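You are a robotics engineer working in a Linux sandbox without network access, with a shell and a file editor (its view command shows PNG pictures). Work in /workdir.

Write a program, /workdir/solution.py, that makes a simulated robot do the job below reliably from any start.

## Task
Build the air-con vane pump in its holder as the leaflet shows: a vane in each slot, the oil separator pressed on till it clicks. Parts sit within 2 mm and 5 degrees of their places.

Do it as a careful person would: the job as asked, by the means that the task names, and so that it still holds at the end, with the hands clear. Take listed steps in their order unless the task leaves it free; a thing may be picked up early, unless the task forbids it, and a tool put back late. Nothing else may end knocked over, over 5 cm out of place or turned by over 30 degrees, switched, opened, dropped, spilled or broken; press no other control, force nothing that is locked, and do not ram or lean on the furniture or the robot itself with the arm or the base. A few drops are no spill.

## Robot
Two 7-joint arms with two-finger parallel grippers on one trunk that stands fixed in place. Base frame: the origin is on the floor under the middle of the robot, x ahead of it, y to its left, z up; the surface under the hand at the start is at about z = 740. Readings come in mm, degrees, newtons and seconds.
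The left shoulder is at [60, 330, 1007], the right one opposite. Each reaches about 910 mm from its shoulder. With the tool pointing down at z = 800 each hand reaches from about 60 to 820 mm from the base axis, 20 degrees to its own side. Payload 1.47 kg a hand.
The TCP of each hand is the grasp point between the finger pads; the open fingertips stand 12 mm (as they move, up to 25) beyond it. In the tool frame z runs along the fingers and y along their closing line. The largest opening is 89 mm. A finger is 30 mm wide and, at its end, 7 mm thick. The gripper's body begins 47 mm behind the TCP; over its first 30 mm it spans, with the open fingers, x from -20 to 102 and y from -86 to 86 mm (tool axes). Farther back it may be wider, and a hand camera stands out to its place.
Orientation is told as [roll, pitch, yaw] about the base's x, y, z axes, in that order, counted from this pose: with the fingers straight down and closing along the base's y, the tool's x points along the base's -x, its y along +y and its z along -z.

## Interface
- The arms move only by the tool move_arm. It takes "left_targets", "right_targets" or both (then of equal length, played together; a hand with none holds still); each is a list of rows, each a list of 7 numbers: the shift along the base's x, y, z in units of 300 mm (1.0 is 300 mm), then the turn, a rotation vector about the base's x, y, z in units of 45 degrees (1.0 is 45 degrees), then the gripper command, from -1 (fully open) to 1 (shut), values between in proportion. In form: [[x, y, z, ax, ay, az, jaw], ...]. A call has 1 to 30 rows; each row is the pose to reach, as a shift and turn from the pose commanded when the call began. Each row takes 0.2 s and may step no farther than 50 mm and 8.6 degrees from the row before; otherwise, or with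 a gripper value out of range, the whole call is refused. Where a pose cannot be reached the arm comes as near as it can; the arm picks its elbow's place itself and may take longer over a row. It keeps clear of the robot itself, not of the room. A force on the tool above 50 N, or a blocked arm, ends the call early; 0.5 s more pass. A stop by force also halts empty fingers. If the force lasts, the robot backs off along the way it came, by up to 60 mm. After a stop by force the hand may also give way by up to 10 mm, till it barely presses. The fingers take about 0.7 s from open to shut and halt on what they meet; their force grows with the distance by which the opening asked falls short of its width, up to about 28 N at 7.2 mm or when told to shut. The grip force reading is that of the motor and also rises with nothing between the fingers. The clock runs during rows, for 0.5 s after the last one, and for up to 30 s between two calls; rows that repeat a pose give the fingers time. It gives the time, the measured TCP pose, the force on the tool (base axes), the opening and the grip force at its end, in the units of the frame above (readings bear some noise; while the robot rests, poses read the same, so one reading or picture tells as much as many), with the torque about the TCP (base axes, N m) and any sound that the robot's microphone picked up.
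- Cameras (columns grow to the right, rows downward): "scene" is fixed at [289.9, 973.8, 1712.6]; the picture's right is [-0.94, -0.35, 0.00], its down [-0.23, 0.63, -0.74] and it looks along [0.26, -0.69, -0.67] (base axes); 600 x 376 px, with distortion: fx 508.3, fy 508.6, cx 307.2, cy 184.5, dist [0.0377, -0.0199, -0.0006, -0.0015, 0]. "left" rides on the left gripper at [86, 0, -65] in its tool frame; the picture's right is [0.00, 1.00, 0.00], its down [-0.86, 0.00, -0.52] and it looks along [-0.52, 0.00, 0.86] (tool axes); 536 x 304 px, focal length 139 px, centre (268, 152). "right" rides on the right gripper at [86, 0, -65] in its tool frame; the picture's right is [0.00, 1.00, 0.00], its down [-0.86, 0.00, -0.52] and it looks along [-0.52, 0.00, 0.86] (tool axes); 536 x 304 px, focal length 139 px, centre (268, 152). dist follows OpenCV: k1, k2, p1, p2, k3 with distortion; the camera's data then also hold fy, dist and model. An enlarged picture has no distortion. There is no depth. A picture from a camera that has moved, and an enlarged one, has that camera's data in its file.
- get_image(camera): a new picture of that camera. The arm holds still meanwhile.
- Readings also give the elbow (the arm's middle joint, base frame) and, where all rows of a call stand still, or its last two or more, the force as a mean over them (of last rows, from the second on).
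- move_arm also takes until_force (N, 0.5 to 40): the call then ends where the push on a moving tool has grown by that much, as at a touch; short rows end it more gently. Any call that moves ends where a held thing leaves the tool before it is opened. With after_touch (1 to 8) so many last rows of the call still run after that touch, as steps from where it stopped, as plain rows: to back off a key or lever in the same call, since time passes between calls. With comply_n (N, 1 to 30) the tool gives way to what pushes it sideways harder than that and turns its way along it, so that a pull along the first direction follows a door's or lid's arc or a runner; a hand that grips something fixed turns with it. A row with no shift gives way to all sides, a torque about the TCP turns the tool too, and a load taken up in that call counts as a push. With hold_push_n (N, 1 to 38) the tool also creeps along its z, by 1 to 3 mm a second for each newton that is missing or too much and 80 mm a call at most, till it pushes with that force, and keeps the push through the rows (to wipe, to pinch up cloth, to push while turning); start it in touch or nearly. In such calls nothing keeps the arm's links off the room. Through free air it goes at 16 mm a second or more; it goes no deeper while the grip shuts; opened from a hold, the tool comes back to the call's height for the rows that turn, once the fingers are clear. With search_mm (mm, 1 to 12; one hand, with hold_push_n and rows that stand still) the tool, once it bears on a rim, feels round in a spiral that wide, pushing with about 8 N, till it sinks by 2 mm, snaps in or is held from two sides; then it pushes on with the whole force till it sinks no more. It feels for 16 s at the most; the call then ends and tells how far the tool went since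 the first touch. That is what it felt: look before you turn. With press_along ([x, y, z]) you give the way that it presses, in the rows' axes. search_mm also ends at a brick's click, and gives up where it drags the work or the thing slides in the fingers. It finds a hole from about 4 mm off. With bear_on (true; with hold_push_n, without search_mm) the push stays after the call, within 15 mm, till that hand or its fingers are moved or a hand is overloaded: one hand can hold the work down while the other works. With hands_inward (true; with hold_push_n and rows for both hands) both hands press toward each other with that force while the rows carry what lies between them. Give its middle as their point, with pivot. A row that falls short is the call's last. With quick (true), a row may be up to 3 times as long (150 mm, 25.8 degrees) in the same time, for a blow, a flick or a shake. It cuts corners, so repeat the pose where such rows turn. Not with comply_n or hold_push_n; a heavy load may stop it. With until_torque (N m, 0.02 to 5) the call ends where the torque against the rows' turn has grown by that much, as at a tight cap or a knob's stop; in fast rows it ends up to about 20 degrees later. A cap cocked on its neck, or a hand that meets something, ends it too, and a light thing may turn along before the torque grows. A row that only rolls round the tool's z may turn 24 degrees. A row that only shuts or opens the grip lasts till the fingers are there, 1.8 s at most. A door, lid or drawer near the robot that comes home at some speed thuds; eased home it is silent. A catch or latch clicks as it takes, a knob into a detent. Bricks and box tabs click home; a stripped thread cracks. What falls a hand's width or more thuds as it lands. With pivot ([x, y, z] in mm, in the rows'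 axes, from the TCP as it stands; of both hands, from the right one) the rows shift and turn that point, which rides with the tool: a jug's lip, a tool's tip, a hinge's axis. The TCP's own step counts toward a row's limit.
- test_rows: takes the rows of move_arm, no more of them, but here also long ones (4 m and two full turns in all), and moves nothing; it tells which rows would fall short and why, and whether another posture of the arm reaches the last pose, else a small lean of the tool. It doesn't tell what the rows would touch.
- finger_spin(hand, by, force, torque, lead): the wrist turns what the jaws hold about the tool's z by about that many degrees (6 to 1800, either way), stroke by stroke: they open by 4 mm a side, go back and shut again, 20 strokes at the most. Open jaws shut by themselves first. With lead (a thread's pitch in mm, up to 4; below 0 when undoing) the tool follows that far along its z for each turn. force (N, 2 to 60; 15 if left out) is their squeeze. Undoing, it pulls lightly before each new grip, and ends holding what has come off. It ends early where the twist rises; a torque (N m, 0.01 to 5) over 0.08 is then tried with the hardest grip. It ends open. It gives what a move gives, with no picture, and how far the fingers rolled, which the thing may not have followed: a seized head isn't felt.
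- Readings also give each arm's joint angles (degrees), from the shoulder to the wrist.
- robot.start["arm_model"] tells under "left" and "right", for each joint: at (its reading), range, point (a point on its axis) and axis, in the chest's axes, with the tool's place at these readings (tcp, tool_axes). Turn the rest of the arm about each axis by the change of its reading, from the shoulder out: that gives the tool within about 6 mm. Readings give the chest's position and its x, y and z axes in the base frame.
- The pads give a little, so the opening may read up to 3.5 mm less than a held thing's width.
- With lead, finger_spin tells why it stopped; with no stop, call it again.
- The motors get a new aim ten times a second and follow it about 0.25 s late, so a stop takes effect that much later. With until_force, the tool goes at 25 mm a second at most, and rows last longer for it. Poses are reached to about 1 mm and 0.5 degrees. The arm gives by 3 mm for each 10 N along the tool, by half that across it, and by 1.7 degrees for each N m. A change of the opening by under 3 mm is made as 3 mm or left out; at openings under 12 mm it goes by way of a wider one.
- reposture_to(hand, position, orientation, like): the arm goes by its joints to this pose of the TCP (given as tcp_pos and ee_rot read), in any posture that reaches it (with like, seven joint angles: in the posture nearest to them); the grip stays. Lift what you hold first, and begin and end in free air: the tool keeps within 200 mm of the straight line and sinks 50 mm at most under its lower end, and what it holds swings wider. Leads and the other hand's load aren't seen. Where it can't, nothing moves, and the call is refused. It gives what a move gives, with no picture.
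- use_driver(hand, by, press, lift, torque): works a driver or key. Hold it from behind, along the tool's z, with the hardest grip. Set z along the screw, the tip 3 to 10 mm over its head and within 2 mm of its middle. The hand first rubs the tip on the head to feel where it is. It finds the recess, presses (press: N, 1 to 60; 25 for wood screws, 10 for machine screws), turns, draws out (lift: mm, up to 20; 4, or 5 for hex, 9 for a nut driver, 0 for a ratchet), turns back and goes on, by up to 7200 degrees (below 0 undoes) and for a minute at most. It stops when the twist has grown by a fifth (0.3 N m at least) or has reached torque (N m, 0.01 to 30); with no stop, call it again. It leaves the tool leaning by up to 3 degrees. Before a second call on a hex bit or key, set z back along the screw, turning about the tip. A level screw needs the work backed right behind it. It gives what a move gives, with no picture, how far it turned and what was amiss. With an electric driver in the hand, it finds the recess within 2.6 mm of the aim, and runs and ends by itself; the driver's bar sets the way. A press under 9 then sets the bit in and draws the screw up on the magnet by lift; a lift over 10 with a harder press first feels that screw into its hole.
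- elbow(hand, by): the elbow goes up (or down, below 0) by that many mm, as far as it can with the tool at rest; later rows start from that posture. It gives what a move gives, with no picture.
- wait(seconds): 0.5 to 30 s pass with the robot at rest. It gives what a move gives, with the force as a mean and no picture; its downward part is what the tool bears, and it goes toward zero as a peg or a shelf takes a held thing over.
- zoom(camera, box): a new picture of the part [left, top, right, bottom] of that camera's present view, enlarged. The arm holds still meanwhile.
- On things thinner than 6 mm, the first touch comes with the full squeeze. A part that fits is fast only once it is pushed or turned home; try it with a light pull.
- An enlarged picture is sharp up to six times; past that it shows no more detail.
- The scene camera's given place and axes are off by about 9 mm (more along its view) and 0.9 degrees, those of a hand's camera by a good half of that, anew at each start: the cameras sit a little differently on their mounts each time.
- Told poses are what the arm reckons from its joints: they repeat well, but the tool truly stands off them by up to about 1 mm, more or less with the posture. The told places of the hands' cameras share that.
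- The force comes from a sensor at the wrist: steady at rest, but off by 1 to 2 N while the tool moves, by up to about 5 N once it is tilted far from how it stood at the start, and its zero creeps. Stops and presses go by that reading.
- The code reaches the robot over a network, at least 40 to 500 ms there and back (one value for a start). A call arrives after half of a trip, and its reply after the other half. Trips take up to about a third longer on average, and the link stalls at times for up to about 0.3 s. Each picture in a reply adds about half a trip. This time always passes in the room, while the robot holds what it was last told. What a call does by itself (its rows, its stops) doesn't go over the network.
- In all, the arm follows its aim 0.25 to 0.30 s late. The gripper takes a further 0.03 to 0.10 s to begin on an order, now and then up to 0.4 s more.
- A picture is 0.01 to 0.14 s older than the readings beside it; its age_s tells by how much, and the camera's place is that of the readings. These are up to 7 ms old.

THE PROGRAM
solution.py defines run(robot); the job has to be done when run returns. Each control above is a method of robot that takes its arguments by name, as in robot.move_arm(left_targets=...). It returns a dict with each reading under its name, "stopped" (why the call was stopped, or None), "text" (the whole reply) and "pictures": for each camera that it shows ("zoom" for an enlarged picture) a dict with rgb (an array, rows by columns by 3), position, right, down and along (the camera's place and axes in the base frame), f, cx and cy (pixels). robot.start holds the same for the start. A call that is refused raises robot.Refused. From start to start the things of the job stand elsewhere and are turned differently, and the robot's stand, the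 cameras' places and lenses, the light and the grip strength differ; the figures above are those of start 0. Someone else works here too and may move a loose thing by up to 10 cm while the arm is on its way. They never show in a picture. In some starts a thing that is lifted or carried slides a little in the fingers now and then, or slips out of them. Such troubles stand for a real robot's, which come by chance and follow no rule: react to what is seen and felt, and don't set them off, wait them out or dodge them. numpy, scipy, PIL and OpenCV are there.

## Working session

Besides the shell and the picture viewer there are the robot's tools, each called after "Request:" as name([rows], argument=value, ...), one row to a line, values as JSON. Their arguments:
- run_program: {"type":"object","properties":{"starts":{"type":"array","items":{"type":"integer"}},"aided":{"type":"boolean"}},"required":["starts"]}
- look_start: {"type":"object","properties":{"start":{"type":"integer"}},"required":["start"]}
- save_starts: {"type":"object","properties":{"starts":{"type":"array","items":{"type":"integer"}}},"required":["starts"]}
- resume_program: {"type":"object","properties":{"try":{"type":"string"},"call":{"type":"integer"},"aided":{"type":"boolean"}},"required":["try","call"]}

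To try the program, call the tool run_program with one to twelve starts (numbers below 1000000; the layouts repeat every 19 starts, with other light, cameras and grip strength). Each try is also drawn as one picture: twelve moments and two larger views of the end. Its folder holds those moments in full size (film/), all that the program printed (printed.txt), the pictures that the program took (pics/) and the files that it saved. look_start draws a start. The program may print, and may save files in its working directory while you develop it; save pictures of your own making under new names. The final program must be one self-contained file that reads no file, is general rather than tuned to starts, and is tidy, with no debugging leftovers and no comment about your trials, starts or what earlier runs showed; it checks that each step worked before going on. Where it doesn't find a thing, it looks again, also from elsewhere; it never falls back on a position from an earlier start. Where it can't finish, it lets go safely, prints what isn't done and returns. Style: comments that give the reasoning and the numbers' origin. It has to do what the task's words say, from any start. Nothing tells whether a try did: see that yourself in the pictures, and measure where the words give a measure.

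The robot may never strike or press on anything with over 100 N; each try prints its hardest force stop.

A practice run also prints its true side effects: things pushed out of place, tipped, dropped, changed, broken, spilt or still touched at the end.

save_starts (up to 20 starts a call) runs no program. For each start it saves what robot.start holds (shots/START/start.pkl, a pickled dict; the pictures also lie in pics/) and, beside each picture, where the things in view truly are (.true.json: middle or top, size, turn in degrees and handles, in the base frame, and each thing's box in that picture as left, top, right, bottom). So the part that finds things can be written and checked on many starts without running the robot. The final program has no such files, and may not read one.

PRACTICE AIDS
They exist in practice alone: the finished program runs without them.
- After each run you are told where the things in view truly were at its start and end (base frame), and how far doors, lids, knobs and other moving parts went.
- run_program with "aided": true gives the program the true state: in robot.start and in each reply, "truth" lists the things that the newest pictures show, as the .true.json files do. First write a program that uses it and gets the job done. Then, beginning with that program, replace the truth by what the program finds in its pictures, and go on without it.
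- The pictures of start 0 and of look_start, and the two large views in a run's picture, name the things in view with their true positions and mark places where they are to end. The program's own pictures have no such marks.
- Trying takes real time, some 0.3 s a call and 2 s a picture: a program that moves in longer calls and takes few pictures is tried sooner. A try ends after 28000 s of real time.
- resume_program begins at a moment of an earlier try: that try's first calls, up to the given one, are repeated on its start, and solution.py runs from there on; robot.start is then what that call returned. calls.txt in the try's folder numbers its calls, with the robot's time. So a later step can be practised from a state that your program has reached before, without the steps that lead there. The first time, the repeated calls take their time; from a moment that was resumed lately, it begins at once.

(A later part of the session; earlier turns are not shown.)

```bash
cd /workdir && sed -n 1,290p src/g_job.py
```

```text
# ------------------------------------------------------------------------------------------------
# The job
# ------------------------------------------------------------------------------------------------

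# Heights of the parts' undersides over the head's top, and how far above that each first engages.
PLACES = {PIN: (-9, 9), CYLINDER: (0, 45), ROTOR: (-40, 40), VANE: (0, 36), PLATE: (36, 18), SEPARATOR: (48, 14)}
# Within this height over its place a part is past all rims and may be let go. The press fits grip
# before they are home: a pin from 6.6 mm on, the separator in its last 2 mm.
GUIDED = {PIN: 8.0, CYLINDER: 30.0, ROTOR: 30.0, VANE: 1.5, PLATE: 7.0, SEPARATOR: 4.5}
# A part that looks this much too high isn't home.
PROUD = {CYLINDER: 2.5, ROTOR: 2.5, VANE: 6.0, PLATE: 2.0}
PRESSABLE = (PIN, PLATE, SEPARATOR)
# How often a part is tried, and how often it is looked for in vain, before it is given up.
ATTEMPTS, SEARCHES = 12, 3
# Where a part that meets a rim is tried next: shifts along the tool's x and y, and a turn.
PECKS = [(0, 0, 0), (1.3, 0, 0), (-1.3, 0, 0), (0, 1, 0), (0, -1, 0), (0, 0, 2.5), (0, 0, -2.5)]


class Job(Bench):
    def place_of(self, part):
        frame = self.head.pose @ pose([0, 0, PLACES[part.shape][0]])
        if part.shape is PIN:
            return frame @ pose([*PIN_HOLES[self.pins.index(part)], 0])
        if part.shape is ROTOR:
            # One slot points along the bore's long axis, as in the leaflet.
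            return frame @ spun(-90)
        if part.shape is VANE:
            # Against the slot's inner end a vane is 17 mm from the axis; the bore leaves it 1.4 mm or more.
            return self.rotor.pose @ spun(SLOT_ANGLES[self.vanes.index(part)]) @ pose([17.8, 0, 40])
        return frame

    def goals(self, part):
        """The poses in which the part counts as in its place."""
        period = 180 if part.shape is VANE else part.shape.period or 15
        return [self.place_of(part) @ spun(angle) for angle in range(0, 360, period)]

    def offset(self, part):
        """How far the part's underside is beside its place, and how far over it."""
        x, y, z = apply(inverse(self.place_of(part)), part.pose[:3, 3])
        return np.hypot(x, y), z

    def in_pump(self, part):
        """Whether the part needs no new grip: it is in its place, or a press will bring it there."""
        beside, over = self.offset(part)
        return beside < 3 and over < (GUIDED if part.shape in PRESSABLE else PROUD)[part.shape] and tilt_of(part.pose) < 6

    def planner(self, part):
        return Planner(self.arms, part, self.obstacles(), self.level(), self.failed)

    # Taking

    def fetch(self, part):
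        """Gets the part into a hand. Gives that hand, and whether it came by way of the other one."""
        if part not in self.in_holders:
            self.look_at(part)
        planner, plan = self.planner(part), None
        if tilt_of(part.pose) < (35 if part.shape in SIDE_GRIPS else 70):
            # A part that no grasp brings to its place is taken anyway, and then set down nearer.
            plan = planner.for_upright(self.goals(part)) or planner.for_upright([part.pose])
        elif part.shape in SIDE_GRIPS:
            plan = planner.for_lying()
            if plan is None:
                self.drag(part)
        if plan is None:
            raise Trouble(f"no hand can take the {part.name} as it lies")
        note("plan", part.name, plan.arm.side, plan.grasp[:3, 3], 180 - tilt_of(plan.grasp), plan.early, plan.width)
        tool = part.pose @ plan.grasp
        try:
            self.take(part, plan)
            return (self.hand_over(plan.arm), True) if plan.goal is None else (plan.arm, False)
        except Trouble:
            self.failed.append((plan.arm, tool))
            raise

    def drag(self, part):
        """Draws a lying part that the fingers don't get round into the open, under their shut tips."""
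        found = self.planner(part).for_dragging()
        if found is None:
            return
        arm, tool, shift = found
        note("drag", arm.side, 180 - tilt_of(tool), shift)
        self.engage(arm)
        arm.open_to(0)
        self.travel(arm, raised(tool, 25))
        arm.feel(tool[2, 3] - 3, 3)
        note("on it", difference(arm.tool, tool))
        if abs(arm.tool[2, 3] - tool[2, 3]) < 2.8:
            arm.straight(shifted(arm.aim, shift), step=3, hold_push_n=4, press_along=[0, 0, -1])
            note("dragged", difference(arm.tool, tool), arm.force)
            part.pose = shifted(part.pose, shift)
        arm.aim = arm.tool
        arm.straight(raised(arm.aim, HOVER))

    def take(self, part, plan):
        arm, lying = plan.arm, plan.goal is None
        self.engage(arm)
        arm.open_to(WIDEST)
        before, middle, tool = part.pose, part.middle(), part.pose @ plan.grasp
        way = way_out(tool) if lying else part.pose[:3, 2]
        for height in np.arange(HOVER, 140, 15):
            hover = shifted(tool, height * way)
            if clearance(gripper(hover, WIDEST), self.obstacles()) > 8:
                break
        self.travel(arm, hover)
        self.measure(part, arm.look(part.points(), 10))
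        part.pose = turned_like(part.shape, part.pose, before)
        if length(part.middle() - middle) > 5 or length(difference(part.pose, before)[3:]) > (14 if lying else 6):
            raise Trouble(f"the {part.name} has moved")
        arm.open_to(opening(plan.width))
        if lying:
            # The picture gives place and heading; the height is felt, as a thin part leaves no room for error.
            turn = wrapped(bearing(part.pose[:3, 2]) - bearing(before[:3, 2]))
            tool = nudged(tool, np.r_[(part.middle() - middle) * [1, 1, 0], turn * UP], apply(inverse(tool), middle))
            arm.straight(shifted(tool, (22 + plan.width / 2) * way))
            arm.straight(shifted(tool, -2 * way), step=4, until_force=3)
            if arm.tool[2, 3] > tool[2, 3] + 3:
                raise Trouble(f"the fingers met something on their way to the {part.name}")
            self.grip(arm, part, inverse(arm.tool) @ part.pose, plan.width)
        else:
            self.close_in(part, plan)
        self.in_holders.discard(part)
        arm.straight(shifted(arm.aim, 20 * way), step=5)
        note("lifted", arm.gap, arm.force, arm.torque)
        arm.check_grip()

    def close_in(self, part, plan):
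        """Brings the fingers in along the part's axis, and grips."""
        arm, tool = plan.arm, part.pose @ plan.grasp
        arm.straight(part.pose @ raised(plan.grasp, 25))
        if not arm.straight(tool, step=5, until_force=5):
            raise Trouble(f"the fingers met something on their way to the {part.name}")
        arm.settle(tool)
        self.grip(arm, part, inverse(plan.grasp), plan.width)

    def grip(self, arm, part, grasp, width):
        arm.open_to(0)
        arm.rest()
        note("gripped", part.name, arm.gap, width, arm.force)
        # The pads give, so the opening reads up to 3.5 mm under the width.
        if not max(width - 3.6, 2) < arm.gap < width + 3:
            missed = Lost if arm.gap < 2 else Trouble
            arm.open_to(opening(width))
            raise missed(f"the fingers didn't shut on the {part.name}")
        arm.held, arm.grasp, arm.width = part, grasp, arm.gap

    def hand_over(self, giver):
        """Passes a part that was taken lying to the other hand, which takes it as if it stood."""
        part, taker = giver.held, self.other(giver)
        shape = part.shape
        if shape in SMALL and inverse(giver.grasp)[2, 3] > shape.middle[2]:
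            giver.grasp, part.pose = end_for_end(shape, giver.grasp), end_for_end(shape, part.pose)
        # Over the free table before the board, where both arms are half stretched.
        point = np.array([500, 20 + self.site[1, 3] / 2, self.level() + 50])
        found = self.planner(part).for_passing(giver, taker, self.goals(part), point)
        if found is None:
            raise Trouble(f"the {part.name} can't change hands as it is held")
        plan, meeting = found
        note("passing", plan.grasp[:3, 3], 180 - tilt_of(plan.grasp), tilt_of(meeting), 180 - tilt_of(meeting @ inverse(giver.grasp)))
        self.travel(giver, meeting @ inverse(giver.grasp))
        self.engage(taker)
        taker.open_to(WIDEST)
        self.travel(taker, part.pose @ raised(plan.grasp, 110))
        # Two pictures from different distances tell how far off the part is.
        views = [taker.look(part.points(), 16)]
        taker.straight(part.pose @ raised(plan.grasp, 45))
        views.append(taker.look(part.points(), 14))
        before, hand = part.pose, [gripper(giver.tool, giver.gap)]
        # Of a thin part that shows only its edge between the fingers, a slide can't be seen.
        edge_on = shape in SMALL and abs(giver.tool[:3, 1] @ taker.tool[:3, 1]) > 0.7
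        self.find_in_fingers(giver, views, hand, play=2.0, freedom=0.1 if edge_on else 1.0)
        part.pose = best_turn(views, shape, part.pose, hand)
        part.pose, share = refine(views, [part], [1, 1, 1, 2, 2, 2], hand)
        note("offered", (difference(part.pose, before).reshape(2, 3) @ giver.tool[:3, :3]).ravel(), share)
        # The grasp stays as it was planned, whichever way the part turned out to be rolled.
        roll = 0 if shape is VANE else bearing(part.pose[:3, :3].T @ before[:3, 0])
        plan.grasp = spun(roll) @ plan.grasp
        if share < 0.3 or clearance(gripper(part.pose @ plan.grasp, opening(plan.width)), hand) < 0.5:
            raise Trouble(f"the {part.name} has shifted in the fingers")
        taker.open_to(opening(plan.width))
        self.close_in(part, plan)
        giver.held = None
        giver.open_to(opening(giver.width))
        self.back_off(giver, 70)
        self.park(giver)
        taker.check_grip()
        return taker

    def back_off(self, arm, distance):
        arm.straight(shifted(arm.aim, -distance * arm.aim[:3, 2]), step=12)

    def set_down(self, arm):
        """Lays what the hand holds on a free spot of the table, upright if it is held that way."""
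        part = arm.held
        upright = tilt_of(arm.grasp) > 115 and tilt_of(part.pose) < 60
        axes = rot(swing(part.pose[:3, 2], UP) if upright else swing(arm.tool[:3, 2], -UP)) @ part.pose[:3, :3]
        others = [thing for thing in self.things() if thing is not part]
        options = []
        for x, y, yaw in itertools.product((-185, -250), range(-200, 201, 50), range(0, 360, 30)):
            spot = apply(self.site, [x, y, TABLE_Z])
            frame = laid_down(part.shape, rot([0, 0, yaw]) @ axes, spot, spot[2])
            tool = frame @ inverse(arm.grasp)
            free = min(length((thing.middle() - spot)[:2]) - thing.shape.size for thing in others)
            options.append((arm.strain(tool) + 0.5 * max(100 - free, 0) + 0.03 * length(spot - [500, 50 * arm.sign, spot[2]])
                            + 0.03 * abs(arm.wrist_turn(tool) - arm.joints[6] - 180), tool))
        tool = min(options, key=lambda option: option[0])[1]
        self.engage(arm)
        self.travel(arm, raised(tool, 15))
        arm.feel(tool[2, 3] - 10, 3 + max(-arm.force[2], 0))
        self.let_go(arm)

    # Carrying

    def find_in_fingers(self, arm, views, others, play=0.5, freedom=1.0):
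        """Fits the held part anew. With full freedom it may have slid 12 mm along the pads and pivoted
        30 degrees between them; across them it has only so much play. Gives the confirmed share."""
        part, axes = arm.held, arm.tool[:3, :3]
        shape, pivot = part.shape, apply(inverse(arm.grasp), [0, 0, fingertip(arm.gap) - 8])
        frames = [nudged(arm.tool @ arm.grasp, np.r_[aside * axes[:, 1], pitch * axes[:, 1]], pivot)
                  for pitch in freedom * np.arange(-30, 31, 3) for aside in ([0] if play < 1 else [-play, 0, play])]
        sigma = [4 * freedom, play, 4 * freedom, 0.3 + play, 6 * freedom, 2 * bool(shape.period) + play * (play > 1)]
        fits = [refine(views, [Thing("", shape, frame)], sigma, others, axes=axes)
                for _, frame in scan(views, shape, frames, 12 * freedom, others, "all", plane=axes.T[::2])[:4]]
        part.pose, share = max(fits, key=lambda fit: fit[1])
        return share

    def check_hold(self, arm, doubt):
        """Measures the part in the fingers."""
        part = arm.held
        view = arm.look(part.points(), 12)
        arm.check_grip()
        shape, expected, axes = part.shape, part.pose, arm.tool[:3, :3]
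        others = [thing for thing in self.things() if thing is not part]
        kept, share = refine([view], [part], [0.8, 0.5, 0.25, 0.4, 0.5, 2 * bool(shape.period)], others, axes=axes)
        part.pose = kept
        note("in hand", (difference(part.pose, expected).reshape(2, 3) @ axes).ravel(), share, arm.gap, arm.force)
        if shape in SMALL:
            # The hand's camera lies in the plane in which these slide. It shows whether both ends
            # are still in place; where they have gone takes a view from the side.
            edges = visible_edges(view, part, others)
            edges = edges[np.abs(edges[:, 3:] @ part.pose[:3, :3].T @ axes[:, 1]) > 0.7]
            ends = [confirmed(view, part.pose, edges[(edges[:, 2] > shape.middle[2]) == top]) for top in (False, True)]
            note("ends", np.array(ends))
            if doubt or min(ends) < 0.25 or length(difference(kept, expected)[:3]) > 1.3:
                share = self.find_in_fingers(arm, [view, self.side_view(arm)], others)
                note("slid", (difference(part.pose, expected).reshape(2, 3) @ axes).ravel(), share)
        else:
            moved_share = self.find_in_fingers(arm, [view], others)
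            note("free", (difference(part.pose, expected).reshape(2, 3) @ axes).ravel(), moved_share)
            if moved_share < share + 0.06:
                part.pose = kept
        arm.grasp = inverse(arm.tool) @ part.pose
        # The cylinder hangs beside the fingers, and tips unless they reach 12 mm down its wall.
        if shape is CYLINDER and apply(inverse(arm.grasp), [0, 0, fingertip(arm.gap)])[2] > 36 - 12:
            raise Trouble("the cylinder has slid down in the fingers")

    def plan_held(self, arm):
        part = arm.held
        plan = self.planner(part).for_held(arm, inverse(arm.grasp), arm.width, self.goals(part), arm.joints[6] + 180, 0.2)[1]
        if plan is None:
            raise Trouble(f"the {part.name} can't be put in as it is held")
        return plan

    def put(self, arm, doubt):
        """Tells whether the part went in; if not, it is still held."""
        part = arm.held
        shape, entry = part.shape, PLACES[part.shape][1]
        plan = self.plan_held(arm)
        hover = raised(plan.goal, entry + 14) @ plan.grasp
        # Beside the pump, the part shows against the board and doesn't hide the pump.
        shifts = ([-75, 0, 0], [-40, 90, 0], [-40, -90, 0], [0, 105, 0], [0, -105, 0], [0, 0, 0])
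        asides = [shifted(hover, hover[:3, :3] @ shift * [1, 1, 0] + 15 * UP) for shift in shifts]
        self.travel(arm, max(asides, key=arm.reaches))
        self.check_hold(arm, doubt)
        if shape in (CYLINDER, PLATE):
            self.see_pump(arm.look(self.head.points(), 25))
        plan = self.plan_held(arm)
        self.travel(arm, raised(plan.goal, entry + 14) @ plan.grasp)
        if shape not in (CYLINDER, PLATE):
            self.see_pump(arm.look(self.head.points(), 14))
        goal = turned_like(shape, self.place_of(part), plan.goal)
        across = (goal @ plan.grasp)[:3, 1]
        for along, aside, turn in PECKS if doubt else PECKS[:1]:
            arm.check_grip()
            tool = nudged(goal, np.r_[along * np.cross(across, -UP) + aside * across, turn * UP]) @ plan.grasp
            arm.settle(raised(tool, entry + 3))
            # The weight that the pump takes over counts as a push.
            weight = max(-arm.force[2], 0)
            for force in (6, 9, 12):
```

```bash
cd /workdir && sed -n 291,540p src/g_job.py
```

```text
                arm.feel(tool[2, 3] + (plan.early or -3), force + weight)
                short = arm.tool[2, 3] - tool[2, 3] - plan.early
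                note("down", difference(arm.tool, tool), arm.force, arm.torque, "short", short)
                # A part that is past the rim may rub a little; one that bears on it isn't forced.
                if shape is PIN or not 1.5 < short < entry - plan.early - 2.5:
                    break
            arm.check_grip()
            if short < GUIDED[shape] and (shape is not VANE or self.seat_vane(arm) and self.drop_vane(arm)):
                self.let_go(arm)
                part.pose = goal
                return True
            arm.straight(raised(tool, entry + 4), step=8)
        return False

    def seat_vane(self, arm):
        """Slides the vane to the inner end of its slot. That it stops there shows that it is in."""
        before, inward = arm.force, -self.place_of(arm.held)[:3, 0]
        for _ in range(3):
            arm.straight(shifted(arm.aim, 1.2 * inward))
            note("inward", (arm.force - before) @ inward)
            if (before - arm.force) @ inward > 1.3:
                return True
        return False

    def drop_vane(self, arm):
        """Lets the vane slide home. It is as black as its slot, so the fingers feel whether it has
        gone: they then shut on nothing."""
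        vane = arm.held
        for _ in range(3):
            arm.held = None
            arm.open_to(opening(arm.width))
            arm.open_to(0)
            note("dropped", arm.gap)
            if arm.gap < 2:
                return True
            arm.held = vane
            arm.straight(shifted(arm.aim, self.place_of(vane)[:3, 0]))
        return False

    def let_go(self, arm):
        arm.open_to(opening(arm.width))
        arm.held = None
        arm.straight(raised(arm.aim, HOVER), step=12)
        arm.open_to(WIDEST)

    # In the pump

    def inspect(self, arm, part):
        """Looks at a part in the pump, from where the hand is. Tells whether it is home."""
        shape = part.shape
        view = arm.look(np.vstack([part.points(), self.head.points()]), 6)
        self.see_pump(view)
        goal = turned_like(shape, self.place_of(part), part.pose)
        others = [thing for thing in self.things() if thing is not part]
        heights = [raised(goal, height) for height in np.arange(0, PLACES[shape][1] + 1, 1.5)]
        part.pose = scan([view], shape, heights, 0, others, "all")[0][1]
        part.pose, share = refine([view], [part], [0.2, 0.2, 1, 0.3, 0.3, 2 * bool(shape.period)], others)
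        note("inspect", part.name, difference(part.pose, goal), share)
        if share < 0.35:
            raise Lost(f"the {part.name} isn't in its place")
        return self.offset(part)[1] < PROUD[shape]

    def press_home(self, part):
        """Presses on the part's top with the shut fingertips, as it would slide in a grip. They also
        feel its height. Gives the hand that did it."""
        shape = part.shape
        top = part.shape.solids[-1].top * UP
        place = apply(self.place_of(part), top)
        found = self.planner(part).for_pressing(place)
        if found is None:
            raise Trouble(f"no hand gets on top of the {part.name}")
        arm, tool = found
        self.engage(arm)
        self.travel(arm, raised(tool, 40))
        self.see_pump(arm.look(self.head.points(), 14))
        tool = shifted(tool, apply(self.place_of(part), top) - place)
        arm.open_to(0)
        arm.settle(raised(tool, PLACES[shape][1] + 4))
        if arm.feel(tool[2, 3] - 5, 3):
            raise Lost(f"the {part.name} isn't under the fingertips")
        heights = [arm.tool[2, 3] - tool[2, 3]]
        note("touch", difference(arm.tool, tool))

        def home():
            heights.append(arm.tool[2, 3] - tool[2, 3])
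            if shape is SEPARATOR:
                return self.left.heard_click or self.right.heard_click
            # A pin may stick for a while 3 mm short of its end, which comes after 5.5 to 7.5 mm.
            return heights[-1] < 2.5 and heights[-2] - heights[-1] < 0.4 and heights[0] - heights[-1] > 5.2

        # The arm knows the height of its fingertips only to 2 mm.
        pressed = arm.press(tool, home) or (shape is not SEPARATOR and heights[-1] < 2.5)
        note("pressed", np.array(heights), pressed)
        arm.straight(raised(tool, 40))
        arm.open_to(WIDEST)
        part.pose = raised(turned_like(shape, self.place_of(part), part.pose), 0 if pressed else heights[-1])
        if not pressed:
            raise Trouble(f"the {part.name} doesn't go home")
        return arm

    def straighten(self, pin):
        """A seated pin can lean by several degrees, and then misses its hole in the cylinder. The
        flat pads set it upright along their closing line, so it is squeezed twice, crosswise."""
        pin.pose = self.place_of(pin)
        found = self.planner(pin).for_straightening()
        if found is None:
            raise Trouble(f"no hand gets round the {pin.name}")
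        arm, both = found
        self.engage(arm)
        for grasp in both:
            self.travel(arm, raised(self.place_of(pin) @ grasp, HOVER))
            arm.open_to(30)
            self.see_pump(arm.look(self.head.points(), 14))
            tool = self.place_of(pin) @ grasp
            if not arm.straight(tool, step=5, until_force=3):
                raise Trouble(f"the fingers met something on their way to the {pin.name}")
            arm.settle(tool)
            arm.open_to(0)
            arm.rest()
            note("squeezed", arm.gap, arm.force, difference(arm.tool, tool))
            there = arm.gap > 3
            arm.open_to(opening(arm.gap))
            arm.straight(raised(tool, HOVER), step=12)
            if not there:
                raise Trouble(f"the {pin.name} isn't in its hole")
        arm.open_to(WIDEST)

    def check_seat(self, arm, part):
        """A pin is home where it sinks no more, the separator when it has clicked, a vane when it
        has left the fingers; the other parts are looked at."""
        shape = part.shape
        if shape in (PIN, SEPARATOR) or (shape is PLATE and not self.inspect(arm, part)):
            arm = self.press_home(part)
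        if shape is PIN:
            self.straighten(part)
        elif shape in (CYLINDER, ROTOR, PLATE) and not self.inspect(arm, part):
            raise Trouble(f"the {part.name} stands proud")

    # The order of work

    def free_hands(self):
        for arm in sorted(self.arms, key=lambda arm: bool(arm.held)):
            if arm.held:
                self.set_down(arm)
            elif not arm.parked:
                self.back_off(arm, 30)

    def relocate(self, part):
        """Looks for a part that was lost, and tells whether it is found. It may have fallen into its
        place or back into its holder, where it would be taken for a piece of these."""
        if part.pose is None:
            self.search()
            return part.pose is not None
        last, over_place = part.pose, self.offset(part)[0] < 25
        guesses = [(self.place_of(part), False)] if over_place and part.shape is not VANE else []
        if part in self.holders:
            guesses.append((self.holders[part].pose, True))
        for part.pose, in_holder in guesses:
            self.in_holders = self.in_holders | {part} if in_holder else self.in_holders - {part}
            try:
                self.look_at(part)
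                return True
            except Lost:
                continue
        self.in_holders.discard(part)
        part.pose = None
        searches = [lambda: self.search([last[:3, 3] * [1, 1, 0] + TABLE_HEIGHT * UP]), self.search]
        over_pump = length((last[:3, 3] - self.head.pose[:3, 3])[:2]) < 50
        searches.insert(1 if over_pump else 2, lambda: self.search_pump(part))
        for search in searches:
            search()
            if part.pose is not None:
                return True
        # A vane in its slot looks much like the empty slot; a pin is felt for.
        fallen_in = over_place and part.shape in SMALL
        part.pose = self.place_of(part) if fallen_in else last
        return fallen_in

    def fit(self, part):
        """Takes step after step, each chosen from what was last seen and felt, till the part sits."""
        lost, pushed_pins, self.failed, searches = False, False, [], SEARCHES
        for arm in self.arms:
            arm.heard_click = False
        for self.setbacks in range(ATTEMPTS):
            try:
                if self.setbacks:
                    self.free_hands()
                if (lost or part.pose is None) and not self.relocate(part):
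                    searches -= 1
                    if not searches:
                        break
                    raise Lost(f"the {part.name} isn't to be seen")
                lost = False
                if self.in_pump(part):
                    arm = self.go_to_see(part.middle(), 170)
                else:
                    for pin in self.pins if pushed_pins else []:
                        self.straighten(pin)
                    arm, doubt = self.fetch(part)
                    pushed_pins = part is self.cylinder
                    if not (self.put(arm, doubt) or self.put(arm, True)):
                        raise Trouble(f"the {part.name} doesn't go in")
                self.check_seat(arm, part)
                self.fitted.append(part)
                return
            except Trouble as trouble:
                note("TROUBLE", trouble)
                lost |= isinstance(trouble, Lost)
        raise Trouble(f"the {part.name} couldn't be fitted")

    def build(self):
        self.find_board()
        self.head.pose = self.site
        for arm in self.arms:
            self.calibrate(arm)
        self.lay_out()
        self.search()
        for part in self.parts:
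            self.fit(part)

    def clear_away(self):
        """Leaves nothing in the hands, and the hands beside the work."""
        for _ in range(3):
            try:
                if any(arm.held for arm in self.arms):
                    self.free_hands()
                for arm in sorted(self.arms, key=lambda arm: arm.parked):
                    self.park(arm)
                return
            except (Trouble, self.robot.Refused) as trouble:
                print(f"Setback: {trouble}.")


def run(robot):
    job = Job(robot)
    try:
        job.build()
    except (Trouble, robot.Refused) as trouble:
        print(f"Stopped: {trouble}.")
    job.clear_away()
    missing = [part.name for part in job.parts if part not in job.fitted]
    print(f"Not fitted: {', '.join(missing)}." if missing else "The pump is built.")
```

```bash
cd /workdir && cat src/c_arm.py; cat dev/t125.py dev/lost.py dev/ed.py dev/stress.py
```

```text
# ------------------------------------------------------------------------------------------------
# One arm
# ------------------------------------------------------------------------------------------------

FINGERS_DOWN = np.diag([-1.0, 1.0, -1.0])
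# From the arm model: the links' lengths, the angle by which the forearm's axis droops under the
# line from elbow to wrist, and the wrist's place behind the TCP and beside the tool's axis.
UPPER_ARM, FOREARM, DROOP, WRIST_BACK, WRIST_ASIDE = 297.7, 351.2, 12.7, 247.0, 76.0
# The wrist's turn is counted from where the camera faces the elbow. The joint ends at 5 and 355
# degrees; near there, and with a straight wrist, the arm would swing its elbow far out.
TURN_RANGE, LEAST_BEND = (16.0, 344.0), 12.0
# The elbow's housing stands out this far from the joint's middle.
ELBOW_RADIUS = 90.0
# A hand keeps this far from where the other one waits: each camera stands out by 115 mm.
HANDS_APART = 240.0


def tool_axes(yaw, lean=(0, 0, 0)):
    return rot(lean) @ rot([0, 0, yaw]) @ FINGERS_DOWN


def lean_and_yaw(tool):
    lean = swing(-UP, tool[:3, 2])
    return lean, bearing(-(rot(-lean) @ tool[:3, 0]))


class Arm:
    def __init__(self, robot, side):
        self.robot, self.side, self.sign = robot, side, 1 if side == "left" else -1
        self.shoulder = np.array([60.0, 330.0 * self.sign, 1007.0])
        self.model = robot.start["arm_model"][side]
        self.mount, self.cast = NOMINAL_MOUNT, np.zeros(2, np.float32)
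        self.held, self.grasp, self.width = None, None, 0.0
        self.home, self.keep_out, self.parked, self.heard_click = None, None, False, False
        self.read(robot.start)
        self.aim, self.jaw = self.tool, 1 - 2 * min(self.gap / WIDEST, 1)

    def read(self, reply):
        def value(name):
            return np.array(reply[f"{self.side}_{name}"], float)

        angles = Rotation.from_euler("xyz", value("ee_rot"), degrees=True).as_matrix()
        self.tool = pose(value("tcp_pos"), angles @ FINGERS_DOWN)
        self.force, self.torque = value("force"), value("wrist_torque")
        self.gap, self.joints = float(value("finger_gap")), value("joint angles")
        self.stopped = reply["stopped"]
        self.heard_click |= bool(re.search("heard.*(snap|click)", reply["text"]))
        if self.held:
            self.held.pose = self.tool @ self.grasp

    def rest(self, seconds=0.5):
        self.read(self.robot.wait(seconds=seconds))

    # What the arm can reach

    def posture(self, tool):
        """With the elbow at its highest: how much farther the arm reaches, the wrist's turn and its bend."""
        axes, back = tool[:3, :3], tool[:3, 3] - WRIST_BACK * tool[:3, 2] - self.shoulder
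        forearm = back @ axes
        for _ in range(3):
            span = back - WRIST_ASIDE * (axes[:, :2] @ forearm[:2]) / max(length(forearm[:2]), 1e-6)
            far, level = length(span), length(span[:2])
            at_wrist = np.arccos(min((far ** 2 + FOREARM ** 2 - UPPER_ARM ** 2) / (2 * far * FOREARM), 1))
            pitch = np.arctan2(span[2], level) - at_wrist - np.radians(DROOP)
            forearm = np.array([*(span[:2] * np.cos(pitch) / level), np.sin(pitch)]) @ axes
        return UPPER_ARM + FOREARM - far, self.sign * bearing(-forearm) % 360, np.degrees(np.arccos(forearm[2]))

    def wrist_turn(self, tool):
        return self.posture(tool)[1]

    def strain(self, tool):
        """What this pose costs: nothing in the middle of the joints' ranges, endless beyond them."""
        spare, turn, bend = self.posture(tool)
        apart = min(length((tool[:3, 3] - back * tool[:3, 2] - self.keep_out)[:2]) for back in (0, WRIST_BACK))
        margin = min(spare - 8, turn - TURN_RANGE[0], TURN_RANGE[1] - turn, bend - LEAST_BEND, apart - HANDS_APART)
        if margin < 0:
            return np.inf
        # A part seldom sits in the fingers just as planned, so the last 4 mm or degrees are dear.
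        return (0.6 * max(30 - spare, 0) + 0.02 * max(150 - spare, 0) + 0.3 * max(abs(turn - 180) - 135, 0)
                + 0.8 * max(32 - bend, 0) + 5 * max(4 - margin, 0))

    def reaches(self, tool):
        return self.strain(tool) < 14

    # Moving

    def send(self, changes, **options):
        """One call of move_arm; each change is a shift and a rotation vector."""
        rows = [[*(change[:3] / 300), *(change[3:] / 45), self.jaw] for change in changes]
        self.read(self.robot.move_arm(**{f"{self.side}_targets": np.array(rows).tolist()}, **options))

    def play(self, frames, **options):
        """Goes through these tool poses; tells whether it came to the last."""
        for first in range(0, len(frames), 30):
            part = frames[first:first + 30]
            self.send([difference(frame, self.aim) for frame in part], **options)
            self.aim = part[-1]
            miss = difference(self.aim, self.tool)
            if self.stopped or length(miss[:3]) > 3 + 0.8 * length(self.force) or length(miss[3:]) > 3:
                self.aim = self.tool
                return False
        return True

    def straight(self, goal, step=25.0, **options):
        change = difference(goal, self.aim)
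        count = int(max(length(change[:3]) / step, length(change[3:]) / 6)) + 1
        return self.play([nudged(self.aim, change * (k + 1) / count) for k in range(count)], **options)

    def settle(self, goal, within=0.3):
        """Takes out what the joints' friction leaves of a move's error."""
        for _ in range(3):
            miss = difference(goal, self.tool)
            if length(miss[:3]) < within and length(miss[3:]) < 0.35:
                break
            self.aim = self.tool
            self.straight(goal)
        self.aim = goal

    def feel(self, height, force):
        """Goes straight down to that height, or till the push has grown by that force."""
        line = self.aim
        arrived = self.straight(raised(line, height - line[2, 3]), step=4, until_force=force)
        if not arrived:
            self.aim = raised(line, self.tool[2, 3] - line[2, 3])
        return arrived

    def press(self, line, done):
        """Presses down along the line through this pose, harder and harder till done() says so.

        Under a push the arm sags by about 0.9 mm for each newton, slides outward by 0.24 mm and
        leans by 0.065 degrees. That is allowed for, and the rest is taken out between the steps.
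        The tool yields to sideways forces, as the board would slide at about 20 N."""
        outward = heading(bearing(line[:3, 3] - self.shoulder))
        drift = np.r_[0.24 * outward, 0.065 * np.cross(outward, UP)]
        total, last, result = np.zeros(6), 0, False
        for force in (5, 9, 13, 17, 21, 25, 29, 33, 36, 38, 38):
            miss = difference(line, self.tool) + np.r_[0.4 * self.force, 0, 0, 0]
            step = 0.6 * miss * [1, 1, 0, 1, 1, 1] - (force - last) * drift
            self.send([step * share for share in (0.3, 0.6, 0.8, 1, 1, 1)], hold_push_n=force, press_along=[0, 0, -1])
            total, last = total + step, force
            note("press", force, difference(self.tool, line), self.force, self.stopped)
            result = done()
            if result or self.stopped:
                break
        if self.stopped:
            total, last = np.zeros(6), 0
        relief = np.r_[0.9 * last * UP, 0, 0, 0] - total
        self.send([relief * k / 5 for k in range(1, 6)] + [relief + np.r_[12 * UP, 0, 0, 0]])
        self.aim = self.tool
        return result

    def sweep(self, start, goal):
        """Poses from start to goal that go round the gap in the last joint's range."""
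        (lean_0, yaw_0), (lean_1, yaw_1) = lean_and_yaw(start), lean_and_yaw(goal)
        about = self.sign * (self.wrist_turn(goal) - 180 - self.joints[6])
        turn = about + wrapped(yaw_1 - yaw_0 - about)
        shift = goal[:3, 3] - start[:3, 3]
        # A row may go 50 mm and 8.6 degrees; the first and last two are shorter, to spare the grip.
        count = int(max(length(shift) / 42, (abs(turn) + length(lean_1 - lean_0)) / 8.2)) + 1
        paces = np.array([0.35, 0.7] + [1.0] * max(count - 2, 0) + [0.7, 0.35])
        return [pose(start[:3, 3] + shift * share, tool_axes(yaw_0 + turn * share, lean_0 + (lean_1 - lean_0) * share))
                for share in np.cumsum(paces) / paces.sum()]

    # The elbow

    def chain(self, joints):
        """By the arm model: a point on each joint's axis, the axes, and the tool's pose."""
        frame, points, axes = pose(self.robot.start["chest position"]), [], []
        for point, axis, angle in zip(self.model["point"], self.model["axis"], joints - self.model["at"]):
            points.append(apply(frame, point))
            axes.append(frame[:3, :3] @ axis)
            turn = rot(angle * np.array(axis))
            frame = frame @ pose(point - turn @ point, turn)
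        return np.array(points), np.array(axes), frame @ pose(self.model["tcp"], np.transpose(self.model["tool_axes"]))

    def foresee(self, joints, frames, partition):
        """The arm follows tool poses with the least motion of its joints, so its elbow drifts. Gives
        what that would cost from this posture on, and the elbow's least room to the partition."""
        low, high = np.array(self.model["range"]).T
        elbows, spare = [], []
        for frame in frames:
            for _ in range(2):
                points, axes, tool = self.chain(joints)
                rates = np.c_[np.radians(np.cross(axes, tool[:3, 3] - points)), axes].T
                joints = joints + np.clip(np.linalg.pinv(rates) @ difference(frame, tool), -20, 20)
            elbows.append(points[3])
            spare.append(np.minimum(joints - low, high - joints).min())
        room = partition.distance(np.array(elbows)).min() - ELBOW_RADIUS
        # All grasps are planned for an elbow in the upright plane through shoulder and wrist.
        aside = abs((points[3] - points[0]) @ heading(bearing(points[5] - points[0]) + 90))
        # With the upper arm upright, the first and third joints can wind up against each other.
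        wound = max(abs(joints[2]) - 50, 0)
        return aside + 2 * wound + 3 * max(60 - room, 0) + 8 * max(10 - min(spare), 0), room

    def elbow_swing(self, way):
        """The postures that the arm passes, 9 degrees apart, as its elbow swings with the tool at rest."""
        joints, step = self.joints, way * np.eye(7)[2]
        low, high = np.array(self.model["range"]).T
        postures = []
        while len(postures) < 64 and (joints > low + 2).all() and (joints < high - 2).all():
            postures.append(joints)
            points, axes, _ = self.chain(joints)
            # Seven joints and six ways to move the tool leave one blend that doesn't move it.
            blend = np.linalg.svd(np.c_[axes, np.cross(points, axes) / 500].T)[2][-1]
            step = 3 * blend * np.sign(blend @ step)
            joints = joints + step
        return postures[3::3]

    def ready_elbow(self, frames, partition):
        """Swings the elbow to where it is best placed for going through these poses, if that gains
        enough. It goes in stages of 27 degrees, so that the tool strays by no more than 5 mm."""
        cost, stages = self.foresee(self.joints, frames, partition)[0], []
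        least = cost - 40
        for way in (1, -1) if cost > 60 else ():
            postures = self.elbow_swing(way)
            for k, joints in enumerate(postures):
                cost = self.foresee(joints, frames, partition)[0] + k
                if cost < least:
                    least, stages = cost, postures[k % 3:k + 1:3]
        place = self.aim[:3, 3].tolist()
        angles = Rotation.from_matrix(self.aim[:3, :3] @ FINGERS_DOWN).as_euler("xyz", degrees=True).tolist()
        for joints in stages:
            try:
                self.read(self.robot.reposture_to(hand=self.side, position=place, orientation=angles, like=joints.tolist()))
            except self.robot.Refused:
                break
            self.aim = self.tool

    def cross(self, frames, partition):
        """Goes through these poses, of which the first is the present one. Where the elbow would
        come near the partition on the way, it stops halfway and swings it in once more; where it
        would still run into it, the arm stays."""
        self.ready_elbow(frames, partition)
        present, room = (self.foresee(self.joints, way, partition)[1] for way in (frames[:1], frames))
        if room < 25 and len(frames) > 4:
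            half = len(frames) // 2
            return self.cross(frames[:half + 1], partition) and self.cross(frames[half:], partition)
        return room > min(present, 0) - 10 and self.play(frames)

    # The fingers

    def open_to(self, gap):
        jaw = 1 - 2 * gap / WIDEST
        if jaw != self.jaw:
            self.jaw = jaw
            self.play([self.aim])

    def check_grip(self):
        if self.held and self.gap < self.width - 2.5:
            part, self.held = self.held, None
            raise Lost(f"the {part.name} has slipped out of the fingers")

    # Looking

    def look(self, points=None, margin=0.0, box=None):
        """An enlarged picture of these points and `margin` mm around them, or of a box of pixels."""
        self.rest()
        if box is None:
            seen = apply(inverse(self.tool @ self.mount), points)
            depth = np.maximum(seen[:, 2:], 20)
            pixels, around = PICTURE / 2 + FOCAL * seen[:, :2] / depth, FOCAL * margin / depth
            low, high = (pixels - around).min(axis=0), (pixels + around).max(axis=0)
            # Enlarged pictures gain detail up to six times.
            half = PICTURE / 2 * np.clip(((high - low) / PICTURE).max(), 1 / 6, 0.9)
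            middle = np.clip((low + high) / 2, half, PICTURE - half)
            box = [*(middle - half), *(middle + half)]
        reply = self.robot.zoom(camera=self.side, box=[float(edge) for edge in box])
        return View(reply["pictures"]["zoom"], self)
exec(open('/workdir/dev/lost.py').read().split("if __name__")[0])
def trace(run,i,shape,p):
    L,site,room=load(run);view_=view(L,i);things=[t for t in known(L,i,0) if not(t.shape is shape and t.shape not in SMALL)]
    v=view_;pixel=v.project(np.array(p,float))
    frames=resting_poses(things+room,shape,v,pixel);t0=time.time()
    sc=scan([v],shape,frames,0.4*shape.size+6,things,step=2.0);print(run,i,len(frames),time.time()-t0)
    hand=gripper(v.tool,v.gap);own=v.colours()==GREY;n=0
    for s,f in sc[:25]:
        t=Thing('',shape,f);c=clearance(t,things+room);print('  ',round(s,2),t.middle(),round(tilt_of(f)),round(c,1),end='')
        if -6<c<8 and n<5:
            n+=1;fit_loose([v],t,things,room);whole=v.outline([t]);covered=whole&~v.outline([*things,hand],above=t.points()[:,2].min()+3)
            print(' ->',t.middle(),round(tilt_of(t.pose)),'cl',round(clearance(t,things),1),'cov',round(covered.sum()/whole.sum(),2),'ev',round(evidence(v,t,things),2),end='')
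        print()
trace('029_start125',56,ROTOR,(654,52,845))
trace('029_start142',59,CYLINDER,(697.58,214.58,780))
trace('029_start142',54,CYLINDER,(704.19,216.79,780))
"""offline: wide views of searches with the things known then"""
exec(open('/workdir/dev/off.py').read())
import re,time
def load(run):
    d=glob.glob(f'/workdir/runs/{run}*')[0];L=pickle.load(open(d+'/log.pkl','rb'));txt=open(d+'/log.txt').read()
    head=np.array(re.findall(r'\[(.*?)\]',re.findall(r'mount right.*',txt)[0])[2].split(),float)
    yaw=float(re.search(r'row \[.*?\] (\S+)',txt)[1])
    site=pose(head,rot([0,0,yaw]))
    room=[Thing(n,s,site) for n,s in (('leaflet',LEAFLET),('board',BOARD),('table',TABLE))]
    return L,site,room
def view(L,i):
    v=mkview(L[i]);v.arm.cast=L[i]['cast'];return v
def known(L,i,k=-1):
    return [Thing(n,globals()[n],p) for n,p in L[i]['fits'][k]['others']]
def wides(L,a,b): return [i for i in range(a,b+1) if abs(L[i]['pic']['f']-209)<2]
CASES={'021_start97':(30,202,PIN,(596,176,779)),'021_start88':(31,103,PIN,(595.5,126.3,779)),
       '021_start83':(116,203,VANE,(574,-276,770)),'021_start96':(103,198,VANE,(682,6,770)),'021_start98':(78,110,VANE,(623,39,836))}
def specks(v,size=11,k=0.14):
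    tone=(v.tone*40).astype(np.uint8)
    c=np.abs(v.tone-cv2.medianBlur(np.clip((v.tone-3)*90,0,255).astype(np.uint8),size)/90-3).max(axis=2)
    return c
if __name__=='__main__':
    ims=[]
    for run,(a,b,shape,p) in CASES.items():
        L,site,room=load(run);things=known(L,a,1)
        for i in wides(L,a,b)[:4]:
            v=view(L,i);c=specks(v)
            kn=ndimage.binary_dilation(v.outline([*things,room[0],gripper(v.tool,v.gap)]),iterations=3)
            im=np.dstack([np.clip(c*600,0,255)]*3).astype(np.uint8);im[kn]=im[kn]//3+[0,0,60]
            im[(c>0.14)&~kn]=[255,0,0]
            cv2.circle(im,tuple(v.project(np.array(p,float)).astype(int)),18,(0,255,0),1)
            cv2.putText(im,f'{run[-2:]}:{i} {v.grain:.3f}',(4,16),0,.55,(255,255,0),2);ims.append(im)
    mont(ims,'/workdir/dev/a.png',4,0.8)
def sub(f,a,b,n=1):
    f='/workdir/'+f; s=open(f).read(); assert a in s,(f,a); open(f,'w').write(s.replace(a,b,n))
def between(f,a,b,new):
    f='/workdir/'+f; s=open(f).read(); i=s.index(a); j=s.index(b,i) if b else len(s); open(f,'w').write(s[:i]+new+s[j:])
A,B,C,D,P,F,G=['src/'+n+'.py' for n in 'a_geometry b_vision c_arm d_find e_plan f_bench g_job'.split()]


# ======== stress harness: drops parts on purpose (never in the final program) ========
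_S = {}
_put = Job.put
def _sput(self, arm, doubt):
    if not _S:
        rng = np.random.default_rng(int(self.robot.start['pictures']['scene']['rgb'].sum()) % 100000)
        _S.update(rng=rng, drop={self.pins[rng.integers(2)], *rng.choice(self.vanes, 2, replace=False),
                                 [self.cylinder, self.rotor, self.plate, self.separator][rng.integers(4)]}, force=set())
    part, rng = arm.held, _S['rng']
    if part in _S['drop']:
        _S['drop'].discard(part)
        plan = self.plan_held(arm)
        hover = raised(plan.goal, PLACES[part.shape][1] + 29) @ plan.grasp
        way = arm.sweep(arm.aim, hover)
        u = rng.uniform(0.0, 0.92)
        tool = way[int(u * len(way))]
        self.travel(arm, raised(tool, max(-self.headroom(arm, tool), 0)))
        note("DROP", part.name, u, apply(inverse(self.site), part.pose[:3, 3]))
        if rng.random() < 0.6:
            arm.jaw = 1 - 2 * (arm.width + 8) / WIDEST
            arm.play([shifted(arm.aim, k * 14 * unit((hover[:3, 3] - arm.aim[:3, 3]) * [1, 1, 0])) for k in range(0, 4)])
        arm.open_to(opening(arm.width)); arm.open_to(0)
        arm.check_grip()
    return _put(self, arm, doubt)
Job.put = _sput
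_fl = Planner.for_lying
def _sfl(self):
    if self.part in _S.get('force', ()):
        _S['force'].discard(self.part); note("FORCED drag")
        return None
    return _fl(self)
Planner.for_lying = _sfl
```

```bash
cd /workdir && cp -r src src_v6 && cat dev/off.py dev/rec2.py dev/dbg.py dev/plans.py | head -150; ls runs | tail -30
```

```text
"""offline helpers"""
import glob,json,pickle,sys,numpy as np,cv2
sys.path.insert(0,'/workdir/dev')
from mont import mont
np.set_printoptions(precision=2,suppress=True,linewidth=200)
src=''.join(open(f).read() for f in sorted(glob.glob('/workdir/src/*.py')))
open('/tmp/sol.py','w').write(src)
exec(compile(src,'/tmp/sol.py','exec'))
class FA: pass
def mkview(e,mount=None):
    a=FA();a.gap=e['gap'];a.tool=e['tool'] if 'tool' in e else pose(e['p'],e['R']);a.mount=mount if mount is not None else e.get('mount',NOMINAL_MOUNT);a.side=e['side']
    return View(e['pic'],a)
def truth(start):
    T={}
    for f in glob.glob(f'/workdir/shots/{start%19}/pics/*.true.json'):
        for t in json.load(open(f))['things']: T[t['name']]=t
    return T
HEADS={1:(697,90),4:(697,90)}
def head_of(start):
    T=truth(start)
    if 'compressor front head' in T: return np.array(T['compressor front head']['centre'][:2])
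    return np.array(HEADS[start%19],float)
def draw(view,things,k=2,others=(),img=None):
    im=cv2.resize(view.rgb if img is None else img,None,fx=k,fy=k,interpolation=cv2.INTER_CUBIC)
    for t in things:
        e=visible_edges(view,t,[o for o in [*things,*others] if o is not t])
        for p in view.project(apply(t.pose,e[:,:3])):
            cv2.circle(im,tuple(np.round((p+.5)*k*16-8).astype(int)),12,(0,255,0),-1,cv2.LINE_AA,4)
    return im
"""re-run recognise on all logged accepted patch views"""
exec(open('/workdir/dev/lost.py').read().split("if __name__")[0])
SH={'cyl':CYLINDER,'rot':ROTOR,'rea':PLATE,'oil':SEPARATOR,'van':VANE,'dow':PIN}
for d in sorted(glob.glob(f'/workdir/runs/{sys.argv[1]}*')):
    run=d.split('/')[-1];txt=open(d+'/log.txt').read()
    L,site,room=load(run);out=[]
    for m in re.finditer(r" v(\d+)\] patch \[(.*?)\] (\d+) \(([\d.]+) \[(.*?)\] ([\d.]+) \['(...)",txt):
        i=int(m[1]);old=float(m[4])
        if old<0.5: continue
        v=view(L,i);shape=SH[m[7]];things=known(L,i)
        t0=time.time();merit,fr=recognise(v,v.project(np.array(m[2].split(),float)),shape,things,room)
        dd=99 if fr is None else length(apply(fr,shape.middle)-np.array(m[5].split(),float))
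        out.append(f'{m[7]}{i}:{merit-old:+.2f}/{dd:.0f}mm/{time.time()-t0:.0f}s'+('!!!' if dd>3 or merit<old-0.1 else ''))
    print(run,*out,flush=True)


# ======== debug hooks (never in the final program) ========
import pickle as _pk, time as _tm, sys as _sys, os as _os
np.set_printoptions(precision=2, suppress=True, linewidth=220)
_LOG = []
_F = open('log.txt', 'w')
_J = open('joints.txt', 'w')
_T = [0.0, 0]
def _fmt(w):
    if isinstance(w, (float, np.floating)): return f'{w:.2f}'
    if isinstance(w, tuple): return '(' + ' '.join(_fmt(x) for x in w) + ')'
    return str(w).replace('\n', ' | ')
def note(*words):
    print(f'[{_T[0]:.0f}s c{_T[1]} v{len(_LOG) - 1}]', *[_fmt(w) for w in words], file=_F, flush=True)
_vi = View.__init__
def _vinit(s, picture, arm):
    _vi(s, picture, arm); s.idx = len(_LOG)
    _LOG.append(dict(pic=picture, side=arm.side, tool=arm.tool, gap=arm.gap, mount=arm.mount, cast=arm.cast, fits=[], call=_T[1]))
View.__init__ = _vinit
_rf = refine
_NAMES = {v: k for k, v in list(globals().items()) if isinstance(v, Shape)}
def refine(views, things, sigma, others=(), **k):
    before = [(_NAMES.get(t.shape), t.pose) for t in things]
    fr, sh = _rf(views, things, sigma, others, **k)
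    for v in views:
        _LOG[v.idx]['tool2'] = v.tool
        _LOG[v.idx]['fits'].append(dict(before=before, after=fr, share=sh, others=[(_NAMES.get(t.shape), t.pose) for t in others if t not in things and t.shape in _NAMES]))
    return fr, sh
class _Rob:
    def __init__(s, r): s.r = r; s.start = r.start; s.Refused = r.Refused
    def __getattr__(s, n):
        f = getattr(s.r, n)
        def call(**k):
            rep = f(**k); _T[1] += 1; _T[0] = rep.get('time', _T[0])
            if 'right_elbow' in rep:
                _ELB.append(rep['right_elbow'][1])
                print(_T[1], n, *[np.round(rep[f'{a}_{b}']).astype(int).tolist() for a in ('left', 'right') for b in ('tcp_pos', 'joint angles', 'elbow')], file=_J, flush=True)
            if n != 'zoom':
                extra = [l for l in rep['text'].split('\n') if not l.startswith(('left_', 'right_', 'time', 'chest', 'stops so far'))]
                extra = [l for l in extra if 'joints allow a turn' not in l and 'changed by as much' not in l]
                if ''.join(extra).strip(): note('   #', n, ' '.join(extra)[:260])
            if 'truth' in rep and n == 'zoom': _TRUTH.append((len(_LOG), rep['truth']))
            return rep
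        return call
_ELB = []; _TRUTH = []
_run = run
def run(robot):
    t0 = _tm.process_time()
    try:
        _run(_Rob(robot))
    except Exception:
        import traceback; note(traceback.format_exc()); print(traceback.format_exc()[-160:])
    finally:
        note('end; cpu', _tm.process_time() - t0, 'elbow min y', min(_ELB))
        _pk.dump(_LOG, open('log.pkl', 'wb')); _pk.dump(_TRUTH, open('truth.pkl', 'wb'))
exec(open('/workdir/dev/off.py').read())
import time
class R:
    def __init__(s,n):
        s.start=pickle.load(open(f'/workdir/shots/{n}/start.pkl','rb'))
N={'oval-bore cylinder':'cylinder','slotted rotor':'rotor','compressor rear plate':'plate','oil separator':'separator'}
def job(s):
    j=Job(R(s)); j.head.pose=pose([*head_of(s),798]); j.set_site(j.head.pose); T=truth(s)
    for parts, shape, spots, turn in ((j.pins, CUP, PIN_CUPS, 0), (j.vanes, BLOCK, VANE_BLOCKS, 90)):
        for part, spot in zip(parts, spots):
            part.pose = j.site @ pose([*spot, BOARD_Z]) @ spun(turn)
            j.holders[part] = Thing("holder", shape, part.pose)
    j.fixtures = [*j.holders.values(), Thing("stand", STAND, j.site @ pose([*SPARE_STAND, BOARD_Z]))]
    for n,a in N.items():
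        if n not in T: continue
        t=T[n];p=getattr(j,a);c=np.array(t['centre'],float)
        z=first_hits(j.room[1:],c+30*UP,-UP)[2]
        p.pose=pose([c[0],c[1],z],rot([0,0,t.get('turn_deg',t.get('yaw',0))+90]))
    for a in j.arms: a.tool=a.home;a.parked=True
    return j
if __name__=='__main__':
  print(truth(0)['slotted rotor'].keys())
  for s in map(int,sys.argv[1:]):
    j=job(s);out=[];t0=time.time()
    for p in j.parts:
        if p.pose is None: out.append('?'); p.pose=j.place_of(p); j.fitted.append(p); continue
        pl=j.planner(p).for_upright(j.goals(p))
        out.append('NONE' if pl is None else f"{pl.arm.side[0]}{180-tilt_of(pl.grasp):.0f}"+(f"e{pl.early}" if pl.early else '')+f"b{min(pl.arm.posture(f@pl.grasp)[2] for f in (p.pose,pl.goal)):.0f}")
        p.pose=j.place_of(p); j.fitted.append(p)
    print(s,*out,f'{time.time()-t0:.0f}s')
025_start113
025_start114
025_start115
025_start116
025_start117
025_start118
026_start1
026_start11
026_start12
026_start14
026_start15
026_start2
026_start3
026_start9
027_start119
027_start120
027_start121
027_start122
027_start123
027_start124
027_start97
027_start98
029_start122
029_start123
029_start125
029_start126
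029_start127
029_start128
029_start142
029_start97
```

```bash
cd /workdir && python3 dev/raw.py 029_start142:54,59 029_start125:56 029_start97:82,83,84 2>&1 | tail -3; cat dev/raw.py; grep -n "DROP\|patch\|TROUBLE" runs/029_start97/log.txt | cut -c1-170 | head -30
```

```text
exec(open('/workdir/dev/off.py').read())
ims=[]
for a in sys.argv[1:]:
    r,i=a.split(':'); L=pickle.load(open(glob.glob(f'/workdir/runs/{r}*')[0]+'/log.pkl','rb'))
    for k in i.split(','):
        im=L[int(k)]['pic']['rgb'].copy(); cv2.putText(im,r[-2:]+':'+k,(4,16),0,.55,(255,255,0),2); ims.append(im)
mont(ims,'/workdir/dev/a.png',3,1)
18:[110s c74 v25] patch [462.9  129.86 780.  ] 1 (0.87 [467.28 128.28 768.48] 13.75 ['cylinder'])
22:[125s c76 v26] patch [ 497.3  -180.07  780.  ] 1 (0.91 [ 473.16 -193.19  762.92] 13.05 ['rear plate'])
27:[142s c78 v27] patch [ 665.01 -192.99  780.  ] 1 (0.91 [ 666.37 -201.02  764.46] 25.09 ['oil separator'])
32:[156s c80 v28] patch [744.97 229.76 780.  ] 1 (0.84 [746.34 178.01 799.03] 0.00 ['rotor'])
37:[195s c94 v29] DROP dowel pin 1 0.77 [34.34  9.12 61.55]
38:[199s c97 v29] TROUBLE the dowel pin 1 has slipped out of the fingers
40:[212s c107 v32] patch [ 511.89 -134.34  780.  ] 1 (0.14 [ 485.89 -149.53  752.03] 68.50 ['dowel pin 1'])
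41:[216s c109 v33] patch [ 487.36 -120.81  780.  ] 1 (0.43 [ 476.98 -150.16  754.73] 90.00 ['dowel pin 1'])
42:[219s c111 v34] patch [ 532.78 -160.22  780.  ] 1 False
43:[230s c117 v36] patch [624.94 142.79 780.  ] 1 (0.77 [629.66 100.21 824.98] 0.00 ['dowel pin 1'])
54:[273s c143 v40] TROUBLE the dowel pin 1 has slipped out of the fingers
56:[288s c153 v43] patch [ 511.11 -129.12  780.  ] 1 (0.00 [ 501.06 -153.97  754.83] 90.00 ['dowel pin 1'])
57:[291s c155 v44] patch [633.86 164.3  780.  ] 1 False
58:[294s c157 v45] patch [ 464.87 -118.59  780.  ] 1 False
59:[297s c159 v46] patch [ 650.76 -145.62  780.  ] 1 False
60:[300s c161 v47] patch [ 486.67 -107.8   780.  ] 1 (0.01 [ 480.33 -144.65  754.84] 90.00 ['dowel pin 1'])
61:[303s c163 v48] patch [ 669.86 -145.73  780.  ] 1 False
62:[306s c165 v49] patch [758.76 344.68 780.  ] 1 False
63:[321s c174 v51] patch [634.56 183.18 780.  ] 1 (0.93 [633.3  164.91 778.97] 0.00 ['dowel pin 1'])
128:[600s c365 v71] DROP rotor 0.10 [140.43  81.47  62.09]
130:[602s c367 v71] TROUBLE the rotor has slipped out of the fingers
134:[610s c374 v73] patch [764.03 158.49 780.  ] 1 (0.23 [780.5  180.13 765.07] 90.00 ['rotor'])
140:[634s c384 v76] patch [760.41 151.68 780.  ] 1 (0.24 [756.19 156.65 776.98] 90.00 ['rotor'])
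145:[661s c397 v80] patch [763.88 159.23 780.  ] 1 (0.19 [764.19 152.56 787.25] 0.00 ['rotor'])
151:[673s c402 v82] patch [762.46 142.57 780.  ] 1 (0.28 [775.16 161.56 776.88] 90.00 ['rotor'])
157:[681s c404 v83] patch [433.92 683.17 780.  ] 1 (0.12 [421.56 698.33 764.95] 90.00 ['rotor'])
163:[703s c414 v86] patch [459.53 177.68 780.  ] 1 (0.06 [452.17 184.84 757.68] 145.91 ['oil separator'])
```

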